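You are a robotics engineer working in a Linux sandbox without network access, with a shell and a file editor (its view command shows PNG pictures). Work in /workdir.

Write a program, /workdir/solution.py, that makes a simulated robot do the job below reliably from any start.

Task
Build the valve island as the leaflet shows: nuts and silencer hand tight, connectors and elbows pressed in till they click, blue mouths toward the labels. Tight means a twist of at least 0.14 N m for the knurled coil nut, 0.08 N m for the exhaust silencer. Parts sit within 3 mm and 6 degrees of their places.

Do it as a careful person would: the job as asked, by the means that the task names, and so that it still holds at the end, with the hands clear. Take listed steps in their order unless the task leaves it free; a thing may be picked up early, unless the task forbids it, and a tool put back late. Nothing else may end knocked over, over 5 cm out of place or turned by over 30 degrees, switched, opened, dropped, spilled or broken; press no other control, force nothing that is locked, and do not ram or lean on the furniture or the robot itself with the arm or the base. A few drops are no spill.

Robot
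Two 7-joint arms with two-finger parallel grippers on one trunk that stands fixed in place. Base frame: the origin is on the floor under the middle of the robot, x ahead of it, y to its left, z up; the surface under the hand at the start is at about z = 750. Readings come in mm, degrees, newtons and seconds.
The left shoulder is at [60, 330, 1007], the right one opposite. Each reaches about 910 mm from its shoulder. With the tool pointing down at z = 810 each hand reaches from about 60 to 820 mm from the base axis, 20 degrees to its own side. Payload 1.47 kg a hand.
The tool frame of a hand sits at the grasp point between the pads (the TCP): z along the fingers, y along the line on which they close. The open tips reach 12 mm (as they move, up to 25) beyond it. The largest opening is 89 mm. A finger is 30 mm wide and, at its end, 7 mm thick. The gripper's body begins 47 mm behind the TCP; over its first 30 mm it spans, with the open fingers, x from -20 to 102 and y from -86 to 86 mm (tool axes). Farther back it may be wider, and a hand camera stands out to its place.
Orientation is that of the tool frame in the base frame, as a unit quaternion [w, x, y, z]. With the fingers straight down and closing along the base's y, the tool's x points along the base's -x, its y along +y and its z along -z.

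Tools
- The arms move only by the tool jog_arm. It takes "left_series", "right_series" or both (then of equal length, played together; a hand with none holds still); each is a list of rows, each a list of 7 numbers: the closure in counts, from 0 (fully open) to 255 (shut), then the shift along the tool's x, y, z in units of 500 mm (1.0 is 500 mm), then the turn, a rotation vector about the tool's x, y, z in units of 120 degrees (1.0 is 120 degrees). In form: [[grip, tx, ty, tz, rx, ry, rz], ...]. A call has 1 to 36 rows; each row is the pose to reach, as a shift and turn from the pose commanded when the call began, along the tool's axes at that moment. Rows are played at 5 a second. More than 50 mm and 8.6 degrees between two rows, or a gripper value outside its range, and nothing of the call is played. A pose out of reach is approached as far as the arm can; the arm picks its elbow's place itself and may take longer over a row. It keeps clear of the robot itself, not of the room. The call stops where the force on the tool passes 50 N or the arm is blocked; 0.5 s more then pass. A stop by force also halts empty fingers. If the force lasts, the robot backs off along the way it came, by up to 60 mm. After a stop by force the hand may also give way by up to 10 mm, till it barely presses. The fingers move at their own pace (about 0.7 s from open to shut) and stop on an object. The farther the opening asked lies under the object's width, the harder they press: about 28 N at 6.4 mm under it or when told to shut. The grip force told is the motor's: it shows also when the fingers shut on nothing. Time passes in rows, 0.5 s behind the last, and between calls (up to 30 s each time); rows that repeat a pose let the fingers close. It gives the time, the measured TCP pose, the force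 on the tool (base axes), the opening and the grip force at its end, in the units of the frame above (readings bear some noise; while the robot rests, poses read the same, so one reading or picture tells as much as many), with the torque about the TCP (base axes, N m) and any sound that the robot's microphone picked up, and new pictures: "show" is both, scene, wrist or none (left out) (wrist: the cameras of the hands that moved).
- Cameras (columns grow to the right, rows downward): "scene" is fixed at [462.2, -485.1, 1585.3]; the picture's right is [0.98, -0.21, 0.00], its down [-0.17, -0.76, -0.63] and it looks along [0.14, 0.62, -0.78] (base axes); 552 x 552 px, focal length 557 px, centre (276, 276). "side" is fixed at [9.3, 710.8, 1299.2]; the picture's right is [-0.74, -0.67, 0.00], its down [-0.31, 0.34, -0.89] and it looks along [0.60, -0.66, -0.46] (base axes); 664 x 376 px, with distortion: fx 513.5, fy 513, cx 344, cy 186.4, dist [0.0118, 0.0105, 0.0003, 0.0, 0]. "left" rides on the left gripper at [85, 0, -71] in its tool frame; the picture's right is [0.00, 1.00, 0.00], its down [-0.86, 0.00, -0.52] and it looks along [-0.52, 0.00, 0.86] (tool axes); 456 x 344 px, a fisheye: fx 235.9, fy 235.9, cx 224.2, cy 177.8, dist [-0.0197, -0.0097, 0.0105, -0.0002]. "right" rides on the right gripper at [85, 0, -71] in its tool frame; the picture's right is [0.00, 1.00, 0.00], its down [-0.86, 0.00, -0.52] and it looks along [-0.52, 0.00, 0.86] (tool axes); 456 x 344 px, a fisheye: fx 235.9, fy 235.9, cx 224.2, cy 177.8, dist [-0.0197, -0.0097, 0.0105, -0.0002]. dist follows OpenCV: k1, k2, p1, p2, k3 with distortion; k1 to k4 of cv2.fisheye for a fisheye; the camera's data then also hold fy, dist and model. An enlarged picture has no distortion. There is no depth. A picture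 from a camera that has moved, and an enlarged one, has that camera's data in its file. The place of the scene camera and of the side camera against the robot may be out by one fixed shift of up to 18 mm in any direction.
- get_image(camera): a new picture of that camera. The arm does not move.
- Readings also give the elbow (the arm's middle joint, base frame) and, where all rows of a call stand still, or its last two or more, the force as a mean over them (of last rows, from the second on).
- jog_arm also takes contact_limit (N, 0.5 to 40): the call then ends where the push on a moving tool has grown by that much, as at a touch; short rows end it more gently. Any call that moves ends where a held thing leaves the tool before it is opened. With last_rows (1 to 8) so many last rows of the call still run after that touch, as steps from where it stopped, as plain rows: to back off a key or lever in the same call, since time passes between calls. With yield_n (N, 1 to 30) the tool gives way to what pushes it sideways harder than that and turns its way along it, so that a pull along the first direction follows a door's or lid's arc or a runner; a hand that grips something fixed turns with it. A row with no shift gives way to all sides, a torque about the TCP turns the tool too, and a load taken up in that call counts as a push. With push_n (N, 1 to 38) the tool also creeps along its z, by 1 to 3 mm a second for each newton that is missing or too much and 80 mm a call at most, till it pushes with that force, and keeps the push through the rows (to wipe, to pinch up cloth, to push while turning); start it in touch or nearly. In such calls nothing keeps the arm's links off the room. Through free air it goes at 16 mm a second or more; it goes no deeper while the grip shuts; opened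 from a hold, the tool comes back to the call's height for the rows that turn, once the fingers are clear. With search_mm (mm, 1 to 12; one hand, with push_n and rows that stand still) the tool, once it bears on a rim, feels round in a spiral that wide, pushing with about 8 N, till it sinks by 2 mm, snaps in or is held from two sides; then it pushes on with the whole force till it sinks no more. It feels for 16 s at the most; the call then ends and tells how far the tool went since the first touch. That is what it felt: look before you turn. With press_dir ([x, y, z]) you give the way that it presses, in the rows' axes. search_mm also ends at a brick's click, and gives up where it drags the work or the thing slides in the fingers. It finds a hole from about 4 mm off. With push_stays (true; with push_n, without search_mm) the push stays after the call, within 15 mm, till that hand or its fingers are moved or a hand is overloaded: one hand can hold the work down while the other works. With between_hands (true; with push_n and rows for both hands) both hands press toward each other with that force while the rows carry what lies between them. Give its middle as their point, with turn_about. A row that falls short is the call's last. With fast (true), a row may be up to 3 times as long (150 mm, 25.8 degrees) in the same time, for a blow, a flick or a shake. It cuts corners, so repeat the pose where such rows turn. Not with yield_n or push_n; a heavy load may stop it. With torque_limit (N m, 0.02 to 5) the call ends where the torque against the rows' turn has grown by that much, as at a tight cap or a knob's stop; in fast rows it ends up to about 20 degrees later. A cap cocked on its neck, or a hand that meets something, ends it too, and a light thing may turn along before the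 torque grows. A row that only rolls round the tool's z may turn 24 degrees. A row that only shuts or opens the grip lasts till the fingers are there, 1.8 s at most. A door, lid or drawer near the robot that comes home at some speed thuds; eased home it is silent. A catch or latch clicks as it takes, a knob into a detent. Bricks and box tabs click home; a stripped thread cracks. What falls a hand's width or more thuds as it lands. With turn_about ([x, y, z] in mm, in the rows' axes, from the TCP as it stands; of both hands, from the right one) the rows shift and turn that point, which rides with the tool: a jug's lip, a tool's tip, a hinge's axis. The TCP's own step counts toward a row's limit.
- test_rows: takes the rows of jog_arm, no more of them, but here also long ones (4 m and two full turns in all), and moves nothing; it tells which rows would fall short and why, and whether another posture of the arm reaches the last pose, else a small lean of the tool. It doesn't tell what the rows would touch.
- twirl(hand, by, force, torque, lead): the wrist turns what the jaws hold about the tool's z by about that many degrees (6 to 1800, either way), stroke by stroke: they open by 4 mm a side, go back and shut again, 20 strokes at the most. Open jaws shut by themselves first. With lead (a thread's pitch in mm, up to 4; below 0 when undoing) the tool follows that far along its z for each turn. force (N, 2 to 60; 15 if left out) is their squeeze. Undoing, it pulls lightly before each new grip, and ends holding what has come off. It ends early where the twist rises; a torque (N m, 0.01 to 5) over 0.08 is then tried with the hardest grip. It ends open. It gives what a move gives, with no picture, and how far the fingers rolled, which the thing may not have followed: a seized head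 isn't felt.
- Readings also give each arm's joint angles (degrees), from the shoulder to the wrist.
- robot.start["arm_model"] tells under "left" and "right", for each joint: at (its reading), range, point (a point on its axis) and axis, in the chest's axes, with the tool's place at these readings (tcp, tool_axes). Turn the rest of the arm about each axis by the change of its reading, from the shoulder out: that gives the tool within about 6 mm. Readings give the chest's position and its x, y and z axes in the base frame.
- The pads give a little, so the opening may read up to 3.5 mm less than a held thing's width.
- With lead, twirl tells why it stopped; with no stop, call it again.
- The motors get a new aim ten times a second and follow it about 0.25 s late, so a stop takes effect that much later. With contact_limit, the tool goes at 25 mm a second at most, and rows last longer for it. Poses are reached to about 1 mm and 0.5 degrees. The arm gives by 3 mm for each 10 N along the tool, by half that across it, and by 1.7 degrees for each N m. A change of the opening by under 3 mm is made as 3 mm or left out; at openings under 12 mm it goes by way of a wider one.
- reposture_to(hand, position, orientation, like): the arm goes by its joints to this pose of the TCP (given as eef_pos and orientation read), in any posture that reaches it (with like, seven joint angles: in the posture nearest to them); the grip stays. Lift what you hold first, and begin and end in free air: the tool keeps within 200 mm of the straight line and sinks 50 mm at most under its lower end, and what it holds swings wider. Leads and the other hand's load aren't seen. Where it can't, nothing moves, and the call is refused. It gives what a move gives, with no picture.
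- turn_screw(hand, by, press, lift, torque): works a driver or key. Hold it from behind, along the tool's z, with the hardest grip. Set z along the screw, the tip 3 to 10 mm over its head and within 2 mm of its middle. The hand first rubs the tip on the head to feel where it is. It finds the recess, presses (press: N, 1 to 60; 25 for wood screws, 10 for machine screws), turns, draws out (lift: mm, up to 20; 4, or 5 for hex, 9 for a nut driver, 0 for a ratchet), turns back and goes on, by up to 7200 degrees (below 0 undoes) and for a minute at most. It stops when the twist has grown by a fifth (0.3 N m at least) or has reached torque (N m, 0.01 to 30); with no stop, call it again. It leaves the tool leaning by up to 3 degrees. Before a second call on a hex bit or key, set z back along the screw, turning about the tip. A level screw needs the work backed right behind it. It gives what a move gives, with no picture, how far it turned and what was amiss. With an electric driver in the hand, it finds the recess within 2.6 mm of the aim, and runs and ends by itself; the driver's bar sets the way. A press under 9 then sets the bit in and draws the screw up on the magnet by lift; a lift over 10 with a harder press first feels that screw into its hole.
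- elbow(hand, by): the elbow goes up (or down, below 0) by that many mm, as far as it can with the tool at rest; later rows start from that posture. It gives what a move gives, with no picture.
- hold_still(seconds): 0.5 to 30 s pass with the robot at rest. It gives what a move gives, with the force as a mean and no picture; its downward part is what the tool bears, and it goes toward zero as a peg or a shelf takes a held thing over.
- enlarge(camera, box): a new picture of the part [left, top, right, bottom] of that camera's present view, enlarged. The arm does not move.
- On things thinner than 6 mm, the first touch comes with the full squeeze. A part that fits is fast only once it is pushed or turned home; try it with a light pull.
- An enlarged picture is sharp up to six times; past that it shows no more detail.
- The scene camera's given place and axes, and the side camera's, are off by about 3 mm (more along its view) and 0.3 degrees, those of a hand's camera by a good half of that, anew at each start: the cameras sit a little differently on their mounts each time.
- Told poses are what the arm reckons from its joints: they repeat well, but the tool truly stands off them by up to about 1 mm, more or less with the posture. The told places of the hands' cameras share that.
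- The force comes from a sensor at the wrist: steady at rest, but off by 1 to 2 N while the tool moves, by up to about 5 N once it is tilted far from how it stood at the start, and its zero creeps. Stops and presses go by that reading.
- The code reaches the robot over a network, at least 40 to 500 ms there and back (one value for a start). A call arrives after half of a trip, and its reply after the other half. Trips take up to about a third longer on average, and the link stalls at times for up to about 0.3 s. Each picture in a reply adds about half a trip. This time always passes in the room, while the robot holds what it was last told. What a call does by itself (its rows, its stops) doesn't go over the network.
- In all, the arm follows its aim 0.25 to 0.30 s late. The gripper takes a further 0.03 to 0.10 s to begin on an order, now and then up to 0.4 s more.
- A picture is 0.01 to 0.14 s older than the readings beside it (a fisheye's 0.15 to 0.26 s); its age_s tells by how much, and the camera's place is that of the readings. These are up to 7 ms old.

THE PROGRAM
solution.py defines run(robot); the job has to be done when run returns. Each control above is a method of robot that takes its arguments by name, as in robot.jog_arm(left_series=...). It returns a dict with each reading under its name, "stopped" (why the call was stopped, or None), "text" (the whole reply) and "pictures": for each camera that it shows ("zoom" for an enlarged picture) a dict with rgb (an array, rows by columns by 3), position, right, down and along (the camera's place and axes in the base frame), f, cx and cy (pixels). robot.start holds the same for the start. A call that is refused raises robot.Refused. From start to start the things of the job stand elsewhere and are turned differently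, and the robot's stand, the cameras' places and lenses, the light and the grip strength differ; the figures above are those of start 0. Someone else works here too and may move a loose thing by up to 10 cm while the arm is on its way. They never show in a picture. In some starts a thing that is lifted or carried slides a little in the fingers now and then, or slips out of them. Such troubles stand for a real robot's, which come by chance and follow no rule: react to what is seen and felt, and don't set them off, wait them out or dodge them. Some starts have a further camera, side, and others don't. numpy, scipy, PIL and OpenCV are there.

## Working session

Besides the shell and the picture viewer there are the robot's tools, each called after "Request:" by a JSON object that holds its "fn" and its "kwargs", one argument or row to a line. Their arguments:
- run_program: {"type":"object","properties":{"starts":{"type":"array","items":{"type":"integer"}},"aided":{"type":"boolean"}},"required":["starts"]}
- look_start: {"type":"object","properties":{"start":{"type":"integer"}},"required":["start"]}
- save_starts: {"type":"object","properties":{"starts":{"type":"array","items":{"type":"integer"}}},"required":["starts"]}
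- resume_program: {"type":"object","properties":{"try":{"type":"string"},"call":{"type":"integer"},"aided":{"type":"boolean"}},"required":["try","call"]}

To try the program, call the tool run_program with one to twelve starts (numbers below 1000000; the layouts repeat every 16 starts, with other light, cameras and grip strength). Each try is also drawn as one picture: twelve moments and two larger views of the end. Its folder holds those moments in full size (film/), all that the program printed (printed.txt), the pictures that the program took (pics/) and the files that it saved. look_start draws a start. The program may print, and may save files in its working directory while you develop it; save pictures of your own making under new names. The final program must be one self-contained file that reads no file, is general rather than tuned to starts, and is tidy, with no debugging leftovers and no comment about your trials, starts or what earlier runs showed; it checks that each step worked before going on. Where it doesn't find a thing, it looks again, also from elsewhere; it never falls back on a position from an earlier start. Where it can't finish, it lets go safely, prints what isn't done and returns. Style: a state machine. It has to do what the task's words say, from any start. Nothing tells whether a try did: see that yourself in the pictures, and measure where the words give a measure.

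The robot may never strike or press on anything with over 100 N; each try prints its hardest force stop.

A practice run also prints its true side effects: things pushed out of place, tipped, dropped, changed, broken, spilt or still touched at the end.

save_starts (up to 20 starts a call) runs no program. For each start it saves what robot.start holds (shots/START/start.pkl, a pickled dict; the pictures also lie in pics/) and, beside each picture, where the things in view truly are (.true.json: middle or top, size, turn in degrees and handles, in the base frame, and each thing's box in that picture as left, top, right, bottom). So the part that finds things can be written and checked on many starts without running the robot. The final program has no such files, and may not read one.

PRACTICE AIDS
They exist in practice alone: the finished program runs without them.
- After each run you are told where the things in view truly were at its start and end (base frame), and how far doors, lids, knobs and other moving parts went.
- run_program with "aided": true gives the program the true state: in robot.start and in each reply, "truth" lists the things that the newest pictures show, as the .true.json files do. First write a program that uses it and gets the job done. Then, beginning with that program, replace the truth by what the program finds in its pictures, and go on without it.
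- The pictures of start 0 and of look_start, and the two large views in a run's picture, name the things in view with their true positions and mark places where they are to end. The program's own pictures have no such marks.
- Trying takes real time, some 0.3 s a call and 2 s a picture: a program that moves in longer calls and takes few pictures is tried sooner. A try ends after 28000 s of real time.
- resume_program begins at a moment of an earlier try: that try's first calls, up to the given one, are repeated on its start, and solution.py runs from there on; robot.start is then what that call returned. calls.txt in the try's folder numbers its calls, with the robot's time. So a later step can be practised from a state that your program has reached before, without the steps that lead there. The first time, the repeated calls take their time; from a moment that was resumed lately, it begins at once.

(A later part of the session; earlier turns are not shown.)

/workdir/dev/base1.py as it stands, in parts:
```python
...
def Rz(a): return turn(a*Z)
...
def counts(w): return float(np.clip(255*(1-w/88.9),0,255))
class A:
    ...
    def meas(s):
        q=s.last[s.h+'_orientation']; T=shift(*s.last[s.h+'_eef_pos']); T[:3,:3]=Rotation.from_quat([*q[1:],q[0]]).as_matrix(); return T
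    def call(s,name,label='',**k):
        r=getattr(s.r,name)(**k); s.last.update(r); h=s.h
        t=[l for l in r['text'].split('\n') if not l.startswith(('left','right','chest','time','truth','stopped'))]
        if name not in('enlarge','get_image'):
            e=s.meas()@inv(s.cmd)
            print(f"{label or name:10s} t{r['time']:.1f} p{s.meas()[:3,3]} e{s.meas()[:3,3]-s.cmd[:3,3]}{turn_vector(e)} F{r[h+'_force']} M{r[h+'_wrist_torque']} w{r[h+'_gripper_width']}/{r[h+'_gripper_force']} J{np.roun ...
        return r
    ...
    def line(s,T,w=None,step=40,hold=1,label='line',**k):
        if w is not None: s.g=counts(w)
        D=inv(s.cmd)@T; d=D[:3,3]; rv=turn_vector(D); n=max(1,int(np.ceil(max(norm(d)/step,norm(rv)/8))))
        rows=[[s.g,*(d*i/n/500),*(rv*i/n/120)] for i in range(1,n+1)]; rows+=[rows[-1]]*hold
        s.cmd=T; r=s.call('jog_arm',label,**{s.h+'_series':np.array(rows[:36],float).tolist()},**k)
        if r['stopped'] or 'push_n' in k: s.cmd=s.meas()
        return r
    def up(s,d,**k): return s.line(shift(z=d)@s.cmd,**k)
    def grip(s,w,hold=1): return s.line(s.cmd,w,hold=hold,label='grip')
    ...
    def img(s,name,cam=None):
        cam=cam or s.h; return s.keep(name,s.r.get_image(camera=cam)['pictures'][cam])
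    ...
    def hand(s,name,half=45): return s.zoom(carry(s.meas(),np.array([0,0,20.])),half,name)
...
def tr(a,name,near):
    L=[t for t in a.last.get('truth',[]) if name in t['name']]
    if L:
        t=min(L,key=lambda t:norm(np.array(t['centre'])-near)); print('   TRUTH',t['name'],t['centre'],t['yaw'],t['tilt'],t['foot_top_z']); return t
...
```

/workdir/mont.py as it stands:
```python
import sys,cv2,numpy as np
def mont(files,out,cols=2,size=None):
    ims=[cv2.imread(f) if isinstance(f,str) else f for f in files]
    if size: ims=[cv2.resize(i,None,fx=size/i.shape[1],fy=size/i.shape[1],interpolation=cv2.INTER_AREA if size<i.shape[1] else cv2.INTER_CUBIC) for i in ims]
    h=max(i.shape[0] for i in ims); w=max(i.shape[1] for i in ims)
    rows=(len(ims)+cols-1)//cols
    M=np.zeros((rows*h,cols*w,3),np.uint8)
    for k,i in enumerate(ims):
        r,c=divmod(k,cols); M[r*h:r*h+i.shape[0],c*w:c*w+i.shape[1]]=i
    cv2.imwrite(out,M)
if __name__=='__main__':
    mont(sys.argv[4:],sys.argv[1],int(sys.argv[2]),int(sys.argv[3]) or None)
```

Request:
{"fn": "resume_program", "kwargs": {
  "try": "018_start6",
  "call": 130,
  "aided": true
}}

```text
start 6: the program ran to its end; ended at 255 s after 35 calls; force stops 0; side effects: vi silencer is still touched; picture: runs/019_start6/film.png
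truly, at the start (base frame, mm): valve coil middle [707.0, 233.0, 765.0], turned 31.0 degrees; valve coil middle [398.0, 377.0, 765.0], turned 133.0 degrees; valve coil middle [654.0, 416.0, 765.0], turned -92.0 degrees; valve coil middle [497.0, 321.0, 765.0], turned -67.0 degrees; knurled coil nut middle [396.0, 8.0, 756.0], turned 139.0 degrees; knurled coil nut middle [399.0, 180.0, 756.0], turned -107.0 degrees; knurled coil nut middle [647.0, 355.0, 756.0], turned 106.0 degrees; knurled coil nut middle [546.0, 381.0, 756.0], turned -36.0 degrees; coil connector middle [732.0, 27.0, 761.0], turned -96.0 degrees; coil connector middle [405.0, 82.0, 761.0], turned 114.0 degrees; coil connector middle [737.0, -258.0, 761.0], turned 137.0 degrees; coil connector middle [745.0, -82.0, 761.0], turned 171.0 degrees; air elbow middle [674.0, 147.0, 757.0], turned 94.0 degrees; air elbow middle [495.0, -176.0, 757.0], turned -135.0 degrees; air elbow middle [438.0, -249.0, 757.0], turned -2.0 degrees; air elbow middle [607.0, -147.0, 757.0], turned -162.0 degrees
truly, at the end (base frame, mm): valve coil middle [707.0, 233.0, 765.0], turned 31.0 degrees; valve coil middle [398.0, 377.0, 765.0], turned 133.0 degrees; valve coil middle [654.0, 416.0, 765.0], turned -92.0 degrees; valve coil middle [577.0, 157.0, 802.0], turned -91.0 degrees; knurled coil nut middle [396.0, 8.0, 756.0], turned 139.0 degrees; knurled coil nut middle [399.0, 180.0, 756.0], turned -107.0 degrees; knurled coil nut middle [647.0, 355.0, 756.0], turned 106.0 degrees; knurled coil nut middle [545.0, 383.0, 756.0], turned -37.0 degrees; coil connector middle [732.0, 27.0, 761.0], turned -96.0 degrees; coil connector middle [593.0, 159.0, 812.0], turned -90.0 degrees; coil connector middle [737.0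, -258.0, 761.0], turned 137.0 degrees; coil connector middle [745.0, -82.0, 761.0], turned 171.0 degrees; air elbow middle [523.0, 156.0, 794.0], turned -90.0 degrees; air elbow middle [495.0, -176.0, 757.0], turned -135.0 degrees; air elbow middle [438.0, -249.0, 757.0], turned -2.0 degrees; air elbow middle [607.0, -147.0, 757.0], turned -162.0 degrees
6][0.11 0.23 0.23] F[0.0, -1.0, 0.1] M[0.0, -0.03, -0.02] w15.7/27.7 J[26, 32, 8, 99, -5, 50, -147]  
roll       t222.6 p[556.3 -19.4 819.1] e[-0.1  0.2  0.9][0.25 0.13 0.13] F[-0.6, 0.0, 2.2] M[-0.03, 0.02, -0.01] w15.7/28.4 J[70, 43, -48, 97, 37, 57, 127]  
      ["right joints allow a turn about the tool's z of: [60.0, -360.0]"]
grip       t224.1 p[556.2 -19.2 818.5] e[-0.2  0.4  0.3][0.25 0.13 0.13] F[0.0, 0.3, 0.1] M[-0.05, 0.0, -0.01] w22.8/0.0 J[70, 43, -48, 97, 37, 57, 128]  
back       t227.5 p[556.2 -20.  818.4] e[-0.2 -0.4  0.2][-0.23 -0.    0.23] F[0.2, 0.5, -0.1] M[-0.07, 0.02, -0.01] w22.8/0.0 J[26, 32, 7, 99, -5, 50, -146]  
      ["right joints allow a turn about the tool's z of: [360.0, -60.0]"]
grip       t228.5 p[556.2 -19.6 818.6] e[-0.2 -0.   0.4][-0.11 -0.    0.23] F[0.6, 1.1, -0.1] M[-0.07, 0.03, -0.02] w16.1/28.2 J[26, 32, 7, 99, -5, 50, -146]  
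roll       t233.7 p[556.3 -19.5 818.2] e[-0.11  0.1   0.8 ][0.1  0.17 0.13] F[-0.6, 0.3, 1.9] M[-0.06, 0.01, -0.02] w16.1/27.6 J[70, 43, -48, 97, 37, 57, 128]  
      ["right joints allow a turn about the tool's z of: [60.0, -360.0]"]
grip       t234.7 p[556.3 -19.8 817.5] e[-0.11 -0.2   0.1 ][0.1  0.17 0.13] F[-0.2, 0.5, 0.0] M[-0.08, -0.03, -0.01] w22.8/0.1 J[70, 43, -48, 97, 37, 57, 128]  
back       t238.1 p[556.2 -19.4 817.5] e[-0.21  0.2   0.1 ][-0.11 -0.    0.34] F[-0.1, 0.9, 0.1] M[-0.13, -0.01, -0.01] w22.8/0.1 J[27, 32, 6, 99, -5, 49, -147]  
      ["right joints allow a turn about the tool's z of: [360.0, -60.0]"]
grip       t239.1 p[556.2 -19.5 817.3] e[-0.21  0.1  -0.1 ][-0.11 -0.    0.23] F[-0.1, -0.1, 0.1] M[-0.06, -0.02, 0.0] w16.1/27.8 J[27, 32, 6, 99, -5, 49, -147]  
roll       t242.0 p[556.7 -19.6 817.1] e[ 0.29 -0.    0.5 ][ 0.16 -0.05 70.89] F[-0.5, 1.6, -0.1] M[-0.14, -0.1, -0.06] w15.7/27.5 J[62, 38, -36, 98, 27, 53, 62] stopped in row 12 (right hand): the torque grew by the amoun 
      ["right joints allow a turn about the tool's z of: [130.0, -280.0]", 'stopped in row 12 (right hand): the torque grew by the amount asked; the commanded pose is now the measured one']
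twirl      t253.0 p[556.7 -19.4 817.1] e[0.  0.2 0. ][  0.2    0.2  -15.03] F[-0.4, 0.3, -0.1] M[-0.05, -0.06, -0.01] w24.8/0.0 J[63, 38, -38, 98, 29, 54, 76] the twist at the wrist rose to the torque asked for ['fingers rolled: 2.0', 'strokes: 2']
line       t254.4 p[555.8 -20.1 862.3] e[-0.9 -0.7 -4.8][-0.47  0.55  0.  ] F[-0.9, 0.4, -10.1] M[-0.2, 0.17, 0.0] w16.4/28.1 J[64, 35, -40, 95, 25, 60, 79]
```

```bash
cd /workdir/runs/019_start6 && grep -v '^go\|^best' printed.txt | cut -c1-330 | head -24; python3 ../../mont.py ../../tmp/a.png 3 450 s[0-6].png
```

```text
line       t180.1 p[ 660.5 -167.5  997.6] e[-0.5 -0.7  0.1][-0.06 -0.01  0.1 ] F[0.1, 0.1, -0.5] M[0.02, -0.03, 0.0] w25.5/0.0 J[54, 51, -5, 56, -60, 60, 93]  
line       t188.1 p[ 680.2 -160.3  807. ] e[-0.5  -0.2  -0.65][-0.23  0.11 -0.11] F[0.2, 0.3, 0.2] M[-0.05, 0.03, 0.0] w28.0/0.1 J[15, 44, 1, 80, -1, 56, 16]  
grip       t189.3 p[ 680.4 -160.   807.2] e[-0.3   0.1  -0.45][-0.   -0.11  0.  ] F[-0.3, 0.1, -0.1] M[-0.07, -0.02, -0.01] w16.1/28.1 J[15, 44, 1, 81, -1, 56, 16]  
line       t190.5 p[ 680.6 -159.6  877.2] e[-0.1   0.5  -0.45][-0.   -0.11  0.  ] F[0.3, 0.2, -0.2] M[-0.04, 0.04, 0.0] w16.1/28.3 J[15, 39, 1, 77, -1, 64, 16]  
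line       t196.7 p[556.1 -20.2 828.9] e[ 0.02 -0.71 -0.05][-0.11 -0.12 -0.18] F[-0.4, 0.0, -0.3] M[0.0, -0.06, 0.0] w16.1/27.5 J[27, 31, 6, 99, -4, 51, -147]  
line       t199.5 p[556.4 -19.6 820.6] e[ 0.32 -0.11  4.65][ 0.   -0.11 -0.18] F[-0.2, 0.2, 0.1] M[-0.02, -0.05, -0.03] w16.1/28.2 J[27, 32, 6, 99, -4, 50, -147] stopped in row 10 (right hand): the force on the tool change 
roll       t205.3 p[556.6 -19.5 820.1] e[0.2 0.1 0.3][-0.06  0.21  0.13] F[0.0, 0.2, -0.1] M[-0.04, -0.04, 0.0] w16.1/27.3 J[70, 42, -47, 97, 36, 58, 128]  
      ["right joints allow a turn about the tool's z of: [60.0, -360.0]"]
grip       t206.3 p[556.6 -19.5 820.2] e[0.2 0.1 0.4][-0.06  0.21  0.29] F[0.1, 0.5, -0.1] M[-0.08, 0.02, -0.01] w22.8/0.0 J[70, 42, -47, 97, 36, 58, 128]  
back       t209.5 p[556.  -19.4 820.3] e[-0.4  0.2  0.5][-0.11 -0.23  0.23] F[-0.2, 0.3, -0.4] M[-0.06, -0.03, -0.01] w22.8/0.1 J[26, 32, 7, 99, -5, 50, -147]  
      ["right joints allow a turn about the tool's z of: [360.0, -60.0]"]
grip       t210.5 p[556.3 -19.4 820. ] e[-0.1  0.2  0.2][-0.11 -0.12  0.11] F[-0.2, 0.2, -0.2] M[-0.04, -0.05, 0.01] w16.1/28.4 J[26, 32, 7, 99, -5, 50, -147]  
roll       t213.8 p[556.4 -19.5 819.6] e[-0.   0.1  0.6][0.31 0.04 0.03] F[-0.7, -0.2, -0.4] M[0.04, 0.0, -0.03] w16.1/27.5 J[71, 43, -49, 97, 38, 58, 127]  
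      ["right joints allow a turn about the tool's z of: [60.0, -360.0]"]
grip       t214.8 p[556.4 -19.4 819.7] e[-0.   0.2  0.7][0.35 0.19 0.13] F[-0.1, -0.1, -0.3] M[0.01, -0.01, 0.0] w22.8/0.0 J[71, 43, -48, 97, 38, 58, 127]  
back       t218.0 p[556.2 -19.  819.6] e[-0.2  0.6  0.6][0.11 0.23 0.34] F[-0.2, 0.0, -0.1] M[0.0, -0.03, -0.01] w22.8/0.1 J[26, 32, 8, 99, -5, 50, -147]  
      ["right joints allow a turn about the tool's z of: [360.0, -60.0]"]
grip       t219.0 p[556.4 -19.3 819.6] e[-0.   0.3  0.6][0.11 0.23 0.23] F[0.0, -1.0, 0.1] M[0.0, -0.03, -0.02] w15.7/27.7 J[26, 32, 8, 99, -5, 50, -147]  
roll       t222.6 p[556.3 -19.4 819.1] e[-0.1  0.2  0.9][0.25 0.13 0.13] F[-0.6, 0.0, 2.2] M[-0.03, 0.02, -0.01] w15.7/28.4 J[70, 43, -48, 97, 37, 57, 127]  
      ["right joints allow a turn about the tool's z of: [60.0, -360.0]"]
grip       t224.1 p[556.2 -19.2 818.5] e[-0.2  0.4  0.3][0.25 0.13 0.13] F[0.0, 0.3, 0.1] M[-0.05, 0.0, -0.01] w22.8/0.0 J[70, 43, -48, 97, 37, 57, 128]  
back       t227.5 p[556.2 -20.  818.4] e[-0.2 -0.4  0.2][-0.23 -0.    0.23] F[0.2, 0.5, -0.1] M[-0.07, 0.02, -0.01] w22.8/0.0 J[26, 32, 7, 99, -5, 50, -146]  
      ["right joints allow a turn about the tool's z of: [360.0, -60.0]"]
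grip       t228.5 p[556.2 -19.6 818.6] e[-0.2 -0.   0.4][-0.11 -0.    0.23] F[0.6, 1.1, -0.1] M[-0.07, 0.03, -0.02] w16.1/28.2 J[26, 32, 7, 99, -5, 50, -146]  
```

View /workdir/tmp/a.png

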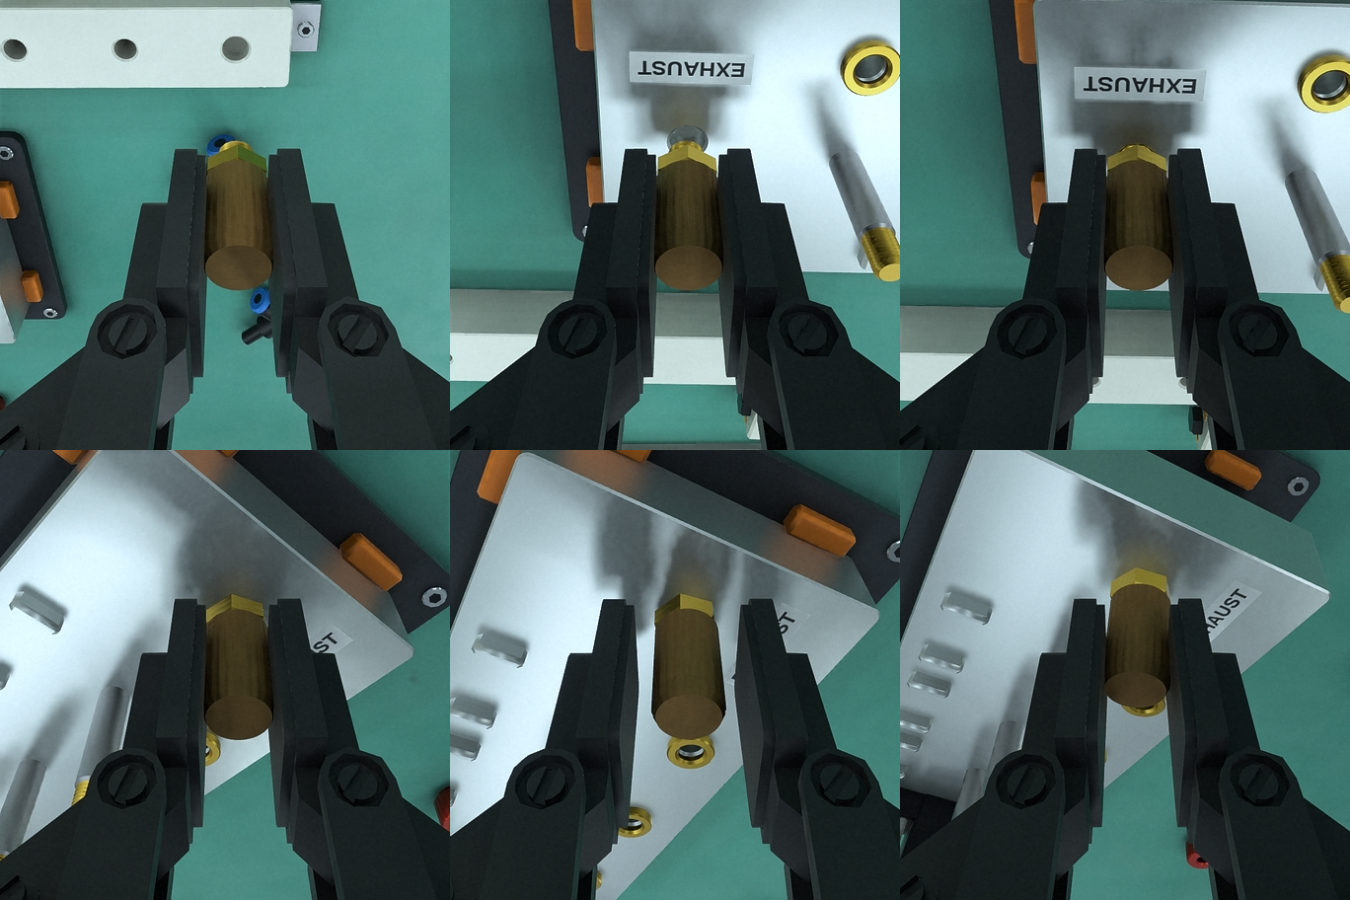

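```bash
cd /workdir && tail -7 runs/019_start6/calls.txt && tail -3 runs/011_start6/calls.txt && cat > dev/e11.py <<'EOF'
def run(robot):
    h='right' if robot.start['right_eef_pos'][2]<900 else 'left'
    a=A(robot,h,g=counts(robot.start[h+'_gripper_width']))
    a.grip(0,hold=2)
    sgn=1
    for i in range(30):
        a.line(a.cmd@Rz(3),hold=1,label='tw')
        r=a.last
        if 'heard' in r['text'] and 'crack' in r['text']: break
EOF
cat src/a_geo.py dev/base1.py dev/e11.py > solution.py
```

```text
159 239.1 s jog_arm
160 242.0 s jog_arm
161 242.1 s enlarge
162 253.0 s twirl
163 253.1 s enlarge
164 254.4 s jog_arm
165 254.4 s enlarge
34 173.9 s enlarge
35 193.6 s twirl
36 193.7 s enlarge
```

Request:
{"fn": "resume_program", "kwargs": {
  "try": "019_start6",
  "call": 162,
  "aided": true
}}

```text
start 6: the program ran to its end; ended at 285 s after 31 calls; force stops 0; side effects: vi silencer is still touched; picture: runs/020_start6/film.png
truly, at the start (base frame, mm): valve coil middle [707.0, 233.0, 765.0], turned 31.0 degrees; valve coil middle [398.0, 377.0, 765.0], turned 133.0 degrees; valve coil middle [654.0, 416.0, 765.0], turned -92.0 degrees; valve coil middle [497.0, 321.0, 765.0], turned -67.0 degrees; knurled coil nut middle [396.0, 8.0, 756.0], turned 139.0 degrees; knurled coil nut middle [399.0, 180.0, 756.0], turned -107.0 degrees; knurled coil nut middle [647.0, 355.0, 756.0], turned 106.0 degrees; knurled coil nut middle [546.0, 381.0, 756.0], turned -36.0 degrees; coil connector middle [732.0, 27.0, 761.0], turned -96.0 degrees; coil connector middle [405.0, 82.0, 761.0], turned 114.0 degrees; coil connector middle [737.0, -258.0, 761.0], turned 137.0 degrees; coil connector middle [745.0, -82.0, 761.0], turned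 171.0 degrees; air elbow middle [674.0, 147.0, 757.0], turned 94.0 degrees; air elbow middle [495.0, -176.0, 757.0], turned -135.0 degrees; air elbow middle [438.0, -249.0, 757.0], turned -2.0 degrees; air elbow middle [607.0, -147.0, 757.0], turned -162.0 degrees
truly, at the end (base frame, mm): valve coil middle [707.0, 233.0, 765.0], turned 31.0 degrees; valve coil middle [398.0, 377.0, 765.0], turned 133.0 degrees; valve coil middle [654.0, 416.0, 765.0], turned -92.0 degrees; valve coil middle [577.0, 161.0, 797.0], turned -91.0 degrees; knurled coil nut middle [396.0, 8.0, 756.0], turned 139.0 degrees; knurled coil nut middle [399.0, 180.0, 756.0], turned -107.0 degrees; knurled coil nut middle [647.0, 355.0, 756.0], turned 106.0 degrees; knurled coil nut middle [545.0, 383.0, 756.0], turned -37.0 degrees; coil connector middle [732.0, 27.0, 761.0], turned -96.0 degrees; coil connector middle [593.0, 161.0, 807.0], turned -90.0 degrees; coil connector middle [737.0, -258.0, 761.0], turned 137.0 degrees; coil connector middle [745.0, -82.0, 761.0], turned 171.0 degrees; air elbow middle [523.0, 161.0, 789.0], turned -90.0 degrees; air elbow middle [495.0, -176.0, 757.0], turned -135.0 degrees; air elbow middle [438.0, -249.0, 757.0], turned -2.0 degrees; air elbow middle [607.0, -147.0, 757.0], turned -162.0 degrees
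2  0.   0. ][-0.06 -0.1   0.43] F[-0.7, 0.2, 0.0] M[-0.04, -0.11, 0.12] w16.1/27.8 J[68, 41, -45, 97, 35, 56, 118]  
tw         t270.6 p[556.4 -19.3 817.1] e[-0.2  0.2  0. ][ 0.01 -0.2   0.31] F[0.3, 0.3, -0.2] M[0.01, -0.06, 0.08] w16.1/27.8 J[69, 41, -45, 98, 35, 56, 120]  
tw         t271.6 p[556.5 -19.3 817.1] e[-0.1  0.2  0. ][ 0.16 -0.25  0.42] F[0.2, 0.4, 0.1] M[-0.03, 0.01, 0.07] w16.1/27.7 J[69, 42, -46, 98, 35, 56, 123]  
tw         t272.6 p[556.5 -19.4 817.1] e[-0.1  0.1  0. ][-0.16 -0.19  0.53] F[-0.6, 0.4, 0.0] M[-0.08, -0.05, 0.11] w15.7/27.5 J[69, 42, -46, 97, 36, 56, 126]  
tw         t273.6 p[556.6 -19.4 817.1] e[0.  0.1 0. ][ 0.04 -0.08  0.5 ] F[-0.3, 0.1, 0.1] M[-0.09, -0.12, 0.1] w15.7/27.4 J[69, 42, -46, 97, 36, 57, 128]  
tw         t274.6 p[556.6 -19.3 817.2] e[0.  0.2 0.1][ 0.1  -0.2   0.42] F[-0.3, -0.2, -0.1] M[-0.02, -0.04, 0.17] w16.1/28.2 J[71, 43, -48, 97, 38, 57, 131]  
tw         t275.7 p[556.6 -19.3 817.2] e[0.  0.2 0.1][ 0.09 -0.21  0.6 ] F[0.0, 0.7, -0.1] M[-0.11, -0.03, 0.09] w16.1/28.0 J[71, 43, -49, 97, 38, 57, 133]  
tw         t276.7 p[556.7 -19.2 817.2] e[0.1 0.3 0.1][ 0.09 -0.48  0.62] F[0.2, 0.4, -0.2] M[-0.05, -0.02, 0.1] w16.1/28.2 J[72, 43, -49, 97, 39, 57, 136]  
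tw         t277.7 p[556.6 -19.4 817.1] e[0.  0.1 0. ][-0.11 -0.08  0.45] F[-0.2, 0.4, -0.1] M[-0.09, -0.02, 0.08] w16.1/27.5 J[72, 44, -50, 97, 39, 58, 139]  
tw         t278.7 p[556.5 -19.5 817.1] e[-0.1  0.   0. ][-0.07 -0.2   0.57] F[-0.8, -0.2, -0.2] M[-0.05, -0.07, 0.06] w16.1/28.2 J[72, 44, -50, 97, 39, 58, 142]  
tw         t279.7 p[556.7 -19.5 817.1] e[0.1 0.  0. ][-0.   -0.06  0.34] F[-0.2, 0.4, 0.3] M[-0.04, -0.06, 0.0] w15.7/27.6 J[72, 44, -50, 97, 40, 58, 145]  
tw         t280.7 p[556.8 -19.3 817.1] e[0.2 0.2 0. ][ 0.04 -0.18  0.55] F[0.1, 0.5, 0.0] M[-0.08, -0.13, 0.1] w15.7/28.0 J[72, 44, -51, 97, 40, 58, 147]  
tw         t281.7 p[556.8 -19.3 817.1] e[0.2 0.2 0. ][-0.04 -0.34  0.87] F[-0.2, 0.6, 0.2] M[-0.08, -0.08, 0.15] w16.1/27.5 J[73, 45, -51, 97, 41, 58, 150]  
tw         t282.8 p[556.7 -19.5 817.1] e[0.1 0.  0. ][ 0.03 -0.2   0.5 ] F[-1.3, -0.2, 0.0] M[-0.01, -0.08, 0.12] w16.1/27.4 J[73, 45, -52, 97, 41, 58, 153]  
tw         t283.8 p[556.6 -19.5 817.2] e[0.  0.  0.1][ 0.06 -0.33  0.63] F[-0.6, -0.1, 0.3] M[-0.05, -0.04, 0.1] w16.1/27.6 J[73, 45, -52, 97, 41, 59, 156]  
tw         t284.8 p[556.5 -19.6 817.1] e[-0.1 -0.1  0. ][ 0.06 -0.34  0.66] F[-0.9, -0.2, 0.0] M[-0.07, -0.06, 0.1] w16.1/27.8 J[74, 45, -52, 97, 42, 59, 158]
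```

Request:
{"fn": "resume_program", "kwargs": {
  "try": "011_start6",
  "call": 35,
  "aided": true
}}

```text
start 6: the program ran to its end; ended at 226 s after 31 calls; force stops 0; side effects: vi nut2 is still touched; picture: runs/021_start6/film.png
truly, at the start (base frame, mm): valve coil middle [707.0, 233.0, 765.0], turned 31.0 degrees; valve coil middle [398.0, 377.0, 765.0], turned 133.0 degrees; valve coil middle [654.0, 416.0, 765.0], turned -92.0 degrees; valve coil middle [497.0, 321.0, 765.0], turned -67.0 degrees; knurled coil nut middle [396.0, 8.0, 756.0], turned 139.0 degrees; knurled coil nut middle [399.0, 180.0, 756.0], turned -107.0 degrees; knurled coil nut middle [647.0, 355.0, 756.0], turned 106.0 degrees; knurled coil nut middle [546.0, 381.0, 756.0], turned -36.0 degrees; coil connector middle [732.0, 27.0, 761.0], turned -96.0 degrees; coil connector middle [405.0, 82.0, 761.0], turned 114.0 degrees; coil connector middle [737.0, -258.0, 761.0], turned 137.0 degrees; coil connector middle [745.0, -82.0, 761.0], turned 171.0 degrees; air elbow middle [674.0, 147.0, 757.0], turned 94.0 degrees; air elbow middle [495.0, -176.0, 757.0], turned -135.0 degrees; air elbow middle [438.0, -249.0, 757.0], turned -2.0 degrees; air elbow middle [607.0, -147.0, 757.0], turned -162.0 degrees
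truly, at the end (base frame, mm): valve coil middle [707.0, 233.0, 765.0], turned 31.0 degrees; valve coil middle [398.0, 377.0, 765.0], turned 133.0 degrees; valve coil middle [654.0, 416.0, 765.0], turned -92.0 degrees; valve coil middle [577.0, 162.0, 797.0], turned -90.0 degrees; knurled coil nut middle [396.0, 8.0, 756.0], turned 139.0 degrees; knurled coil nut middle [562.0, 162.0, 818.0], turned -127.0 degrees; knurled coil nut middle [647.0, 355.0, 756.0], turned 106.0 degrees; knurled coil nut middle [546.0, 381.0, 756.0], turned -36.0 degrees; coil connector middle [732.0, 27.0, 761.0], turned -96.0 degrees; coil connector middle [405.0, 82.0, 761.0], turned 114.0 degrees; coil connector middle [737.0, -258.0, 761.0], turned 137.0 degrees; coil connector middle [745.0, -82.0, 761.0], turned 171.0 degrees; air elbow middle [674.0, 147.0, 757.0], turned 94.0 degrees; air elbow middle [495.0, -176.0, 757.0], turned -135.0 degrees; air elbow middle [438.0, -249.0, 757.0], turned -2.0 degrees; air elbow middle [607.0, -147.0, 757.0], turned -162.0 degrees
8 841.7] e[0.1 0.3 0.1][-0.25  0.04  0.33] F[1.0, -0.1, -0.4] M[-0.06, 0.06, 0.11] w20.3/27.9 J[2, 21, 18, 113, -8, 47, -46]  
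tw         t211.2 p[562.1 161.9 841.7] e[0.1 0.4 0.1][-0.27  0.05  0.12] F[-0.9, 0.5, 0.1] M[-0.04, -0.04, 0.11] w20.6/28.2 J[1, 21, 18, 113, -8, 47, -49]  
tw         t212.3 p[562.  161.8 841.7] e[0.  0.3 0.1][-0.1  -0.08  0.1 ] F[0.2, -0.3, -0.6] M[-0.05, 0.07, 0.09] w20.6/27.9 J[1, 21, 18, 113, -9, 47, -52]  
tw         t213.3 p[562.  162.  841.7] e[0.  0.5 0.1][-0.04  0.02  0.25] F[-0.1, 0.5, -0.3] M[0.02, -0.1, 0.08] w20.6/28.0 J[1, 21, 19, 113, -9, 47, -55]  
tw         t214.3 p[562.1 161.9 841.7] e[0.1 0.4 0.1][-0.13 -0.06  0.08] F[0.0, 0.0, -0.4] M[-0.01, -0.08, 0.07] w20.6/27.8 J[0, 21, 20, 113, -9, 47, -58]  
tw         t215.3 p[562.1 162.  841.7] e[0.1 0.5 0.1][-0.14 -0.05  0.  ] F[0.1, 0.2, -0.4] M[-0.05, -0.02, 0.1] w20.6/28.4 J[0, 21, 20, 113, -9, 47, -61]  
tw         t216.3 p[562.3 162.3 841.7] e[0.3 0.8 0.1][-0.16 -0.04  0.16] F[0.1, 0.6, 0.1] M[-0.08, 0.05, 0.01] w20.6/28.0 J[-1, 21, 20, 113, -10, 47, -63]  
tw         t217.3 p[562.3 161.8 841.7] e[0.3 0.3 0.1][-0.17 -0.03  0.08] F[0.3, 0.5, -0.1] M[0.03, -0.04, 0.07] w20.6/28.1 J[-1, 21, 21, 113, -10, 47, -66]  
tw         t218.3 p[562.1 161.7 841.9] e[0.1 0.2 0.3][-0.19 -0.02  0.08] F[0.6, -0.1, -0.1] M[-0.05, 0.04, 0.09] w20.6/27.9 J[-2, 21, 21, 113, -10, 47, -69]  
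tw         t219.4 p[562.2 162.1 841.9] e[0.2 0.6 0.3][-0.2  -0.01 -0.  ] F[-0.8, 0.7, 0.2] M[-0.05, -0.05, 0.12] w20.6/27.4 J[-2, 21, 22, 113, -10, 47, -72]  
tw         t220.4 p[562.2 162.2 841.9] e[0.2 0.7 0.3][-0.22  0.01  0.31] F[0.4, 0.0, -0.2] M[-0.02, -0.03, 0.09] w20.6/28.0 J[-2, 21, 22, 113, -10, 47, -75]  
tw         t221.4 p[562.  161.7 841.9] e[0.  0.2 0.3][-0.32 -0.05  0.22] F[0.2, 0.6, -0.4] M[-0.06, -0.02, 0.09] w20.6/27.7 J[-3, 21, 23, 113, -11, 47, -78]  
tw         t222.4 p[562.  161.4 842. ] e[ 0.  -0.1  0.4][-0.27 -0.13  0.03] F[0.3, 0.2, -0.3] M[-0.02, 0.06, 0.11] w20.6/28.0 J[-3, 21, 23, 113, -11, 47, -80]  
tw         t223.4 p[562.1 161.7 842. ] e[0.1 0.2 0.4][-0.19 -0.05  0.  ] F[-0.4, 0.8, 0.2] M[-0.06, -0.02, 0.09] w20.6/28.0 J[-4, 21, 24, 113, -11, 47, -83]  
tw         t224.5 p[562.1 161.7 842. ] e[0.1 0.2 0.4][-0.27  0.06 -0.05] F[-0.3, 0.2, -0.1] M[-0.01, 0.01, 0.11] w20.6/27.4 J[-4, 22, 24, 113, -11, 47, -86]  
tw         t225.5 p[562.  161.5 842. ] e[0.  0.  0.4][ 0.16 -0.2   0.13] F[0.6, -0.7, -0.3] M[-0.02, -0.01, 0.11] w20.3/27.8 J[-4, 21, 25, 113, -12, 47, -88]
```

```bash
cd /workdir/runs; for r in 020 021; do cut -c1-200 ${r}_start6/printed.txt | sed 's/ J\[[^]]*\]//; s/ p\[[^]]*\]//' | head -14; done
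```

```text
grip       t254.4 e[0. 0. 0.][ 0. -0.  0.] F[-0.5, 0.6, -0.2] M[-0.1, -0.08, 0.0] w15.7/27.9  
tw         t255.4 e[0.  0.1 0. ][ 0.   -0.01  0.49] F[-0.3, 0.3, -0.3] M[-0.09, -0.07, 0.13] w15.7/27.5  
tw         t256.4 e[0.  0.1 0. ][ 0.01 -0.03  0.43] F[-0.3, 0.1, 0.0] M[-0.01, -0.04, 0.1] w15.7/28.2  
tw         t257.4 e[0.  0.1 0. ][ 0.01 -0.04  0.54] F[-0.3, 0.3, 0.0] M[-0.02, -0.01, 0.12] w15.7/27.4  
tw         t258.4 e[0.  0.2 0. ][ 0.01 -0.05  0.52] F[-0.6, 0.4, 0.1] M[-0.05, -0.08, 0.13] w15.7/27.9  
tw         t259.4 e[-0.1  0.5  0. ][ 0.03 -0.23  0.49] F[0.0, 0.8, 0.6] M[-0.08, -0.05, 0.16] w16.1/28.0  
tw         t260.5 e[0.  0.5 0. ][ 0.1  -0.15  0.65] F[0.0, 0.3, 0.3] M[-0.02, -0.04, 0.12] w16.1/27.7  
tw         t261.5 e[0.  0.3 0. ][ 0.1  -0.17  0.64] F[-0.1, 0.3, 0.4] M[-0.07, -0.02, 0.1] w16.1/27.6  
tw         t262.5 e[0.1 0.5 0. ][ 0.1  -0.18  0.55] F[0.3, 1.0, 0.3] M[-0.09, 0.0, 0.06] w16.1/27.4  
tw         t263.5 e[-0.1  0.3  0. ][-0.15  0.05  0.39] F[-0.5, -0.3, 0.1] M[-0.01, -0.05, 0.06] w16.1/27.4  
tw         t264.5 e[-0.1  0.4  0. ][-0.15 -0.12  0.47] F[-0.1, 0.2, -0.1] M[-0.01, -0.03, 0.1] w15.7/28.0  
tw         t265.5 e[-0.1  0.5  0. ][-0.15 -0.13  0.47] F[-0.2, 0.5, 0.0] M[-0.05, -0.04, 0.13] w15.7/28.2  
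tw         t266.5 e[-0.3  0.7 -0.1][-0.07 -0.23  0.88] F[0.0, 0.7, 0.0] M[-0.04, -0.05, 0.12] w16.1/28.2  
tw         t267.6 e[-0.5  0.2  0. ][-0.   -0.33  0.54] F[-0.1, 0.7, 0.2] M[-0.02, -0.07, 0.13] w16.1/28.1  
grip       t195.1 e[0.1 0.  0. ][-0.    0.    0.14] F[0.1, -0.1, -0.6] M[-0.02, 0.03, -0.02] w20.6/27.8  
tw         t196.1 e[ 0.1 -0.1  0. ][-0.02  0.01  0.3 ] F[0.0, 0.2, -0.4] M[-0.05, 0.06, 0.16] w20.6/28.1  
tw         t197.1 e[0. 0. 0.][-0.17 -0.07  0.22] F[-0.5, -0.2, -0.2] M[-0.02, 0.0, 0.06] w20.6/27.4  
tw         t198.1 e[0. 0. 0.][-0.08 -0.09  0.24] F[-0.4, 0.3, -0.3] M[0.03, -0.03, 0.09] w20.6/27.8  
tw         t199.1 e[0. 0. 0.][-0.09 -0.08 -0.02] F[-0.4, 0.5, 0.0] M[-0.11, -0.02, 0.05] w20.6/27.8  
tw         t200.1 e[0. 0. 0.][-0.11 -0.07  0.19] F[0.0, 0.1, -0.4] M[-0.04, 0.01, 0.06] w20.6/27.8  
tw         t201.1 e[0. 0. 0.][0.03 0.   0.11] F[-0.1, 0.3, -0.2] M[0.0, 0.0, 0.06] w20.6/27.7  
tw         t202.1 e[0. 0. 0.][0.01 0.01 0.13] F[-0.1, 0.5, -0.1] M[-0.11, 0.08, 0.04] w20.3/28.2  
tw         t203.2 e[0.  0.1 0. ][-0.15 -0.04 -0.  ] F[0.9, 0.0, -0.3] M[0.01, -0.01, 0.11] w20.6/27.9  
tw         t204.2 e[0.  0.1 0. ][-0.17 -0.03  0.08] F[0.2, -0.2, -0.3] M[-0.06, 0.01, 0.11] w20.6/27.7  
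tw         t205.2 e[0.1 0.1 0.1][-0.18 -0.02  0.1 ] F[0.3, 0.1, -0.3] M[-0.01, 0.03, 0.15] w20.6/27.5  
tw         t206.2 e[0.1 0.2 0.1][-0.3   0.05 -0.12] F[-0.1, 0.2, -0.5] M[-0.05, 0.0, 0.09] w20.6/27.8  
tw         t207.2 e[0.1 0.3 0.1][-0.31  0.06  0.05] F[-0.3, 0.2, -0.5] M[-0.02, 0.02, 0.08] w20.6/28.0  
tw         t208.2 e[0.1 0.1 0.1][-0.13 -0.05  0.12] F[-0.1, 0.1, -0.4] M[0.02, -0.06, 0.03] w20.6/28.1  
```

```bash
cd /workdir && cat > dev/e11.py <<'EOF'
def run(robot):
    h='right' if robot.start['right_eef_pos'][2]<900 else 'left'
    a=A(robot,h,g=counts(robot.start[h+'_gripper_width']))
    for tq in ((.18,.22,.26,.3,.4,.6,1.) if h=='left' else (.11,.14,.18,.22,.3,.5,1.)):
        r=a.call('twirl',f'tq{tq}',hand=h,by=60,force=15,torque=tq); a.cmd=a.meas(); a.hand(f't{tq}',25)
        tr(a,'nut',a.cmd[:3,3])
EOF
cat src/a_geo.py dev/base1.py dev/e11.py > solution.py
```

```text
(no output)
```

Request:
{"fn": "resume_program", "kwargs": {
  "try": "011_start6",
  "call": 35,
  "aided": true
}}

```text
start 6: the program ran to its end; ended at 277 s after 14 calls; force stops 0; side effects: none; picture: runs/022_start6/film.png
truly, at the start (base frame, mm): valve coil middle [707.0, 233.0, 765.0], turned 31.0 degrees; valve coil middle [398.0, 377.0, 765.0], turned 133.0 degrees; valve coil middle [654.0, 416.0, 765.0], turned -92.0 degrees; valve coil middle [497.0, 321.0, 765.0], turned -67.0 degrees; knurled coil nut middle [396.0, 8.0, 756.0], turned 139.0 degrees; knurled coil nut middle [399.0, 180.0, 756.0], turned -107.0 degrees; knurled coil nut middle [647.0, 355.0, 756.0], turned 106.0 degrees; knurled coil nut middle [546.0, 381.0, 756.0], turned -36.0 degrees; coil connector middle [732.0, 27.0, 761.0], turned -96.0 degrees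; coil connector middle [405.0, 82.0, 761.0], turned 114.0 degrees; coil connector middle [737.0, -258.0, 761.0], turned 137.0 degrees; coil connector middle [745.0, -82.0, 761.0], turned 171.0 degrees; air elbow middle [674.0, 147.0, 757.0], turned 94.0 degrees; air elbow middle [495.0, -176.0, 757.0], turned -135.0 degrees; air elbow middle [438.0, -249.0, 757.0], turned -2.0 degrees; air elbow middle [607.0, -147.0, 757.0], turned -162.0 degrees
truly, at the end (base frame, mm): valve coil middle [707.0, 233.0, 765.0], turned 31.0 degrees; valve coil middle [398.0, 377.0, 765.0], turned 133.0 degrees; valve coil middle [654.0, 416.0, 765.0], turned -92.0 degrees; valve coil middle [577.0, 162.0, 797.0], turned -90.0 degrees; knurled coil nut middle [396.0, 8.0, 756.0], turned 139.0 degrees; knurled coil nut middle [562.0, 162.0, 818.0], turned -128.0 degrees; knurled coil nut middle [647.0, 355.0, 756.0], turned 106.0 degrees; knurled coil nut middle [546.0, 381.0, 756.0], turned -36.0 degrees; coil connector middle [732.0, 27.0, 761.0], turned -96.0 degrees; coil connector middle [405.0, 82.0, 761.0], turned 114.0 degrees; coil connector middle [737.0, -258.0, 761.0], turned 137.0 degrees; coil connector middle [745.0, -82.0, 761.0], turned 171.0 degrees; air elbow middle [674.0, 147.0, 757.0], turned 94.0 degrees; air elbow middle [495.0, -176.0, 757.0], turned -135.0 degrees; air elbow middle [438.0, -249.0, 757.0], turned -2.0 degrees; air elbow middle [607.0, -147.0, 757.0], turned -162.0 degrees
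tq0.18     t200.4 p[562.1 161.5 841.8] e[0.1 0.  0.2][  0.43  -0.49 -59.83] F[0.0, 0.2, -0.5] M[-0.05, 0.01, 0.0] w31.8/0.0 J[0, 21, 20, 114, -9, 46, -60]  ['fingers rolled: 60.0', 'strokes: 1']
   TRUTH knurled coil nut [562.0, 162.0, 818.0] -125.0 0 [812.0, 825.0]
tq0.22     t215.7 p[562.5 162.  842.2] e[0.4 0.5 0.4][  0.49  -0.14 -31.43] F[-0.2, 0.1, -0.3] M[-0.02, -0.03, 0.0] w31.5/0.1 J[-5, 22, 25, 113, -12, 47, -90]  ['fingers rolled: 60.0', 'strokes: 2']
   TRUTH knurled coil nut [562.0, 162.0, 818.0] -126.0 0 [812.0, 825.0]
tq0.26     t223.9 p[562.3 161.6 842.2] e[-0.2 -0.4  0. ][  0.6   -0.32 -59.97] F[0.0, 0.1, -0.3] M[-0.03, -0.01, 0.0] w31.5/0.1 J[-14, 24, 35, 113, -18, 48, -146]  ['fingers rolled: 60.0', 'strokes: 1']
   TRUTH knurled coil nut [562.0, 162.0, 818.0] -127.0 0 [812.0, 825.0]
tq0.3      t237.9 p[562.3 161.4 842. ] e[ 0.  -0.2 -0.2][0.22 0.01 1.26] F[0.0, 0.1, -0.4] M[-0.01, 0.01, 0.0] w31.8/0.1 J[-13, 24, 34, 113, -18, 48, -145]  ['fingers rolled: 60.0', 'strokes: 2']
   TRUTH knurled coil nut [562.0, 162.0, 818.0] -127.0 0 [812.0, 825.0]
tq0.4      t251.1 p[562.2 161.5 842.1] e[-0.1  0.1  0.1][-0.46 -0.13  1.26] F[-0.1, 0.3, -0.3] M[-0.06, -0.01, 0.0] w31.8/0.0 J[-14, 23, 35, 113, -17, 48, -144]  ['fingers rolled: 60.0', 'strokes: 2']
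   TRUTH knurled coil nut [562.0, 162.0, 818.0] -128.0 0 [812.0, 825.0]
tq0.6      t264.0 p[562.4 161.5 842.7] e[0.2 0.  0.6][0.1  0.12 0.92] F[0.4, 0.3, -0.2] M[-0.05, 0.06, -0.01] w31.8/0.1 J[-20, 26, 42, 113, -22, 49, -140]  ['fingers rolled: 60.0', 'strokes: 2']
   TRUTH knurled coil nut [562.0, 162.0, 818.0] -128.0 0 [812.0, 825.0]
tq1.0      t276.9 p[562.5 161.2 842.9] e[ 0.1 -0.3  0.2][-0.12 -0.    1.26] F[-0.1, 0.4, -0.3] M[-0.06, 0.0, 0.0] w31.8/0.1 J[-19, 25, 41, 113, -22, 49, -139]  ['fingers rolled: 60.0', 'strokes: 2']
   TRUTH knurled coil nut [562.0, 162.0, 818.0] -128.0 0 [812.0, 825.0]
```

Request:
{"fn": "resume_program", "kwargs": {
  "try": "019_start6",
  "call": 162,
  "aided": true
}}

```text
start 6: the program ran to its end; ended at 343 s after 14 calls; force stops 0; side effects: none; picture: runs/023_start6/film.png
truly, at the start (base frame, mm): valve coil middle [707.0, 233.0, 765.0], turned 31.0 degrees; valve coil middle [398.0, 377.0, 765.0], turned 133.0 degrees; valve coil middle [654.0, 416.0, 765.0], turned -92.0 degrees; valve coil middle [497.0, 321.0, 765.0], turned -67.0 degrees; knurled coil nut middle [396.0, 8.0, 756.0], turned 139.0 degrees; knurled coil nut middle [399.0, 180.0, 756.0], turned -107.0 degrees; knurled coil nut middle [647.0, 355.0, 756.0], turned 106.0 degrees; knurled coil nut middle [546.0, 381.0, 756.0], turned -36.0 degrees; coil connector middle [732.0, 27.0, 761.0], turned -96.0 degrees; coil connector middle [405.0, 82.0, 761.0], turned 114.0 degrees; coil connector middle [737.0, -258.0, 761.0], turned 137.0 degrees; coil connector middle [745.0, -82.0, 761.0], turned 171.0 degrees; air elbow middle [674.0, 147.0, 757.0], turned 94.0 degrees; air elbow middle [495.0, -176.0, 757.0], turned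 -135.0 degrees; air elbow middle [438.0, -249.0, 757.0], turned -2.0 degrees; air elbow middle [607.0, -147.0, 757.0], turned -162.0 degrees
truly, at the end (base frame, mm): valve coil middle [707.0, 233.0, 765.0], turned 31.0 degrees; valve coil middle [398.0, 377.0, 765.0], turned 133.0 degrees; valve coil middle [654.0, 416.0, 765.0], turned -92.0 degrees; valve coil middle [577.0, 161.0, 797.0], turned -91.0 degrees; knurled coil nut middle [396.0, 8.0, 756.0], turned 139.0 degrees; knurled coil nut middle [399.0, 180.0, 756.0], turned -107.0 degrees; knurled coil nut middle [647.0, 355.0, 756.0], turned 106.0 degrees; knurled coil nut middle [545.0, 383.0, 756.0], turned -37.0 degrees; coil connector middle [732.0, 27.0, 761.0], turned -96.0 degrees; coil connector middle [593.0, 161.0, 807.0], turned -90.0 degrees; coil connector middle [737.0, -258.0, 761.0], turned 137.0 degrees; coil connector middle [745.0, -82.0, 761.0], turned 171.0 degrees; air elbow middle [523.0, 162.0, 789.0], turned -90.0 degrees; air elbow middle [495.0, -176.0, 757.0], turned -135.0 degrees; air elbow middle [438.0, -249.0, 757.0], turned -2.0 degrees; air elbow middle [607.0, -147.0, 757.0], turned -162.0 degrees
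tq0.11     t263.7 p[556.5 -19.2 817.2] e[-0.1  0.3  0.1][-0.    0.01 -3.24] F[0.0, 0.1, 0.0] M[-0.02, 0.01, -0.01] w24.8/0.0 J[63, 38, -38, 98, 29, 54, 80] the twist at the wrist rose to the torque asked for ['fingers rolled: 2.0', 'strokes: 2']
   TRUTH knurled coil nut [396.0, 8.0, 756.0] 139.0 0 [750.0, 763.0]
tq0.14     t275.4 p[556.6 -19.4 817.2] e[ 0.1 -0.2  0. ][-0.01  0.04 -9.47] F[0.0, 0.1, -0.1] M[-0.02, -0.01, -0.01] w24.8/0.0 J[64, 39, -39, 98, 30, 54, 88] the twist at the wrist rose to the torque asked for ['fingers rolled: 2.0', 'strokes: 2']
   TRUTH knurled coil nut [396.0, 8.0, 756.0] 139.0 0 [750.0, 763.0]
tq0.18     t290.8 p[556.6 -19.5 817.1] e[ 0.  -0.1 -0.1][  0.06   0.1  -62.41] F[-0.2, -0.1, 0.0] M[0.01, -0.02, -0.01] w24.8/0.0 J[63, 38, -37, 98, 28, 53, 152]  ['fingers rolled: 60.0', 'strokes: 2']
   TRUTH knurled coil nut [396.0, 8.0, 756.0] 139.0 0 [750.0, 763.0]
tq0.22     t304.3 p[556.5 -19.7 817.2] e[-0.1 -0.2  0.1][ -0.02  -0.1  -14.69] F[0.0, -0.1, -0.1] M[0.01, 0.0, 0.0] w24.8/0.0 J[60, 36, -33, 99, 24, 52, 169]  ['fingers rolled: 60.0', 'strokes: 1']
   TRUTH knurled coil nut [396.0, 8.0, 756.0] 139.0 0 [750.0, 763.0]
tq0.3      t317.9 p[556.1 -19.9 817.7] e[-0.4 -0.2  0.5][-0.03  0.11  0.83] F[-0.3, 0.3, 0.0] M[-0.04, -0.04, -0.01] w24.8/0.0 J[56, 35, -29, 99, 21, 51, 170]  ['fingers rolled: 60.0', 'strokes: 1']
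   TRUTH knurled coil nut [396.0, 8.0, 756.0] 139.0 0 [750.0, 763.0]
tq0.5      t330.3 p[556.3 -19.9 818. ] e[0.2 0.  0.3][0.11 0.03 1.06] F[-0.1, 0.1, -0.1] M[-0.02, -0.02, -0.01] w24.8/0.1 J[56, 35, -28, 99, 20, 51, 169]  ['fingers rolled: 60.0', 'strokes: 1']
   TRUTH knurled coil nut [396.0, 8.0, 756.0] 139.0 0 [750.0, 763.0]
tq1.0      t342.9 p[555.8 -19.9 818.6] e[-0.5  0.   0.6][-0.11 -0.03  1.2 ] F[0.2, 0.4, 0.1] M[-0.07, 0.03, 0.0] w24.8/0.0 J[55, 34, -27, 99, 20, 51, 169]  ['fingers rolled: 60.0', 'strokes: 1']
   TRUTH knurled coil nut [396.0, 8.0, 756.0] 139.0 0 [750.0, 763.0]
```

```bash
cd /workdir/runs; python3 ../mont.py ../tmp/a.png 7 280 $(ls -tr 023_start6/t*.png)
```

```text
(no output)
```

View /workdir/tmp/a.png

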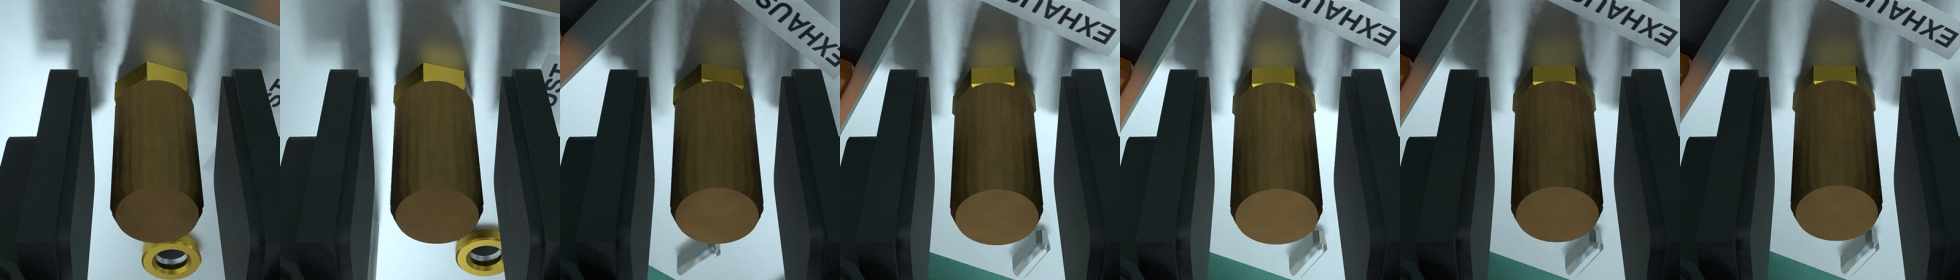

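```bash
cd /workdir && tail -6 runs/011_start6/calls.txt && cat > dev/e12.py <<'EOF'
def roll(a,deg,step=23.9,label='roll',**k):
    n=int(np.ceil(abs(deg)/step)); rows=[[a.g,0,0,0,0,0,deg*i/n/120] for i in range(1,n+1)]
    a.cmd=a.cmd@Rz(deg); r=a.r.jog_arm(left_series=np.array(rows,float).tolist(),**k); a.last.update(r)
    if r['stopped']: a.cmd=a.meas()
    t=[t for t in r['truth'] if 'nut' in t['name'] and t['centre'][2]>800]
    print(label,deg,step,k,'tool yaw %.1f'%np.degrees(np.arctan2(a.meas()[1,0],a.meas()[0,0])),'nut',t[0]['yaw'] if t else None,'M',r['left_wrist_torque'][2],'w',r['left_gripper_width'],(r['stopped'] or '')[:30],r.get('heard',''))
    return r
def run(robot):
    a=A(robot,'left',g=counts(31))
    roll(a,-290); a.up(-3.5); a.grip(0,hold=2); a.img('x')
    for i in range(16): roll(a,2)
    for step in (1,4,12,23.9):
        for tq in (.16,.2,.25,.3):
            if a.last['left_joint angles'][6]<-100: a.grip(30); roll(a,-240); a.grip(0,hold=2)
            r=roll(a,min(60,step*12),step,torque_limit=tq)
            if not r['stopped']: break
    a.grip(30); a.up(-0); roll(a,-100); a.grip(0,hold=2)
    for tq in (.05,.08,.12,.16,.2): roll(a,-6,1,torque_limit=tq)
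EOF
cat src/a_geo.py dev/base1.py dev/e12.py > solution.py
```

```text
31 126.9 s twirl
32 127.0 s enlarge
33 173.8 s twirl
34 173.9 s enlarge
35 193.6 s twirl
36 193.7 s enlarge
```

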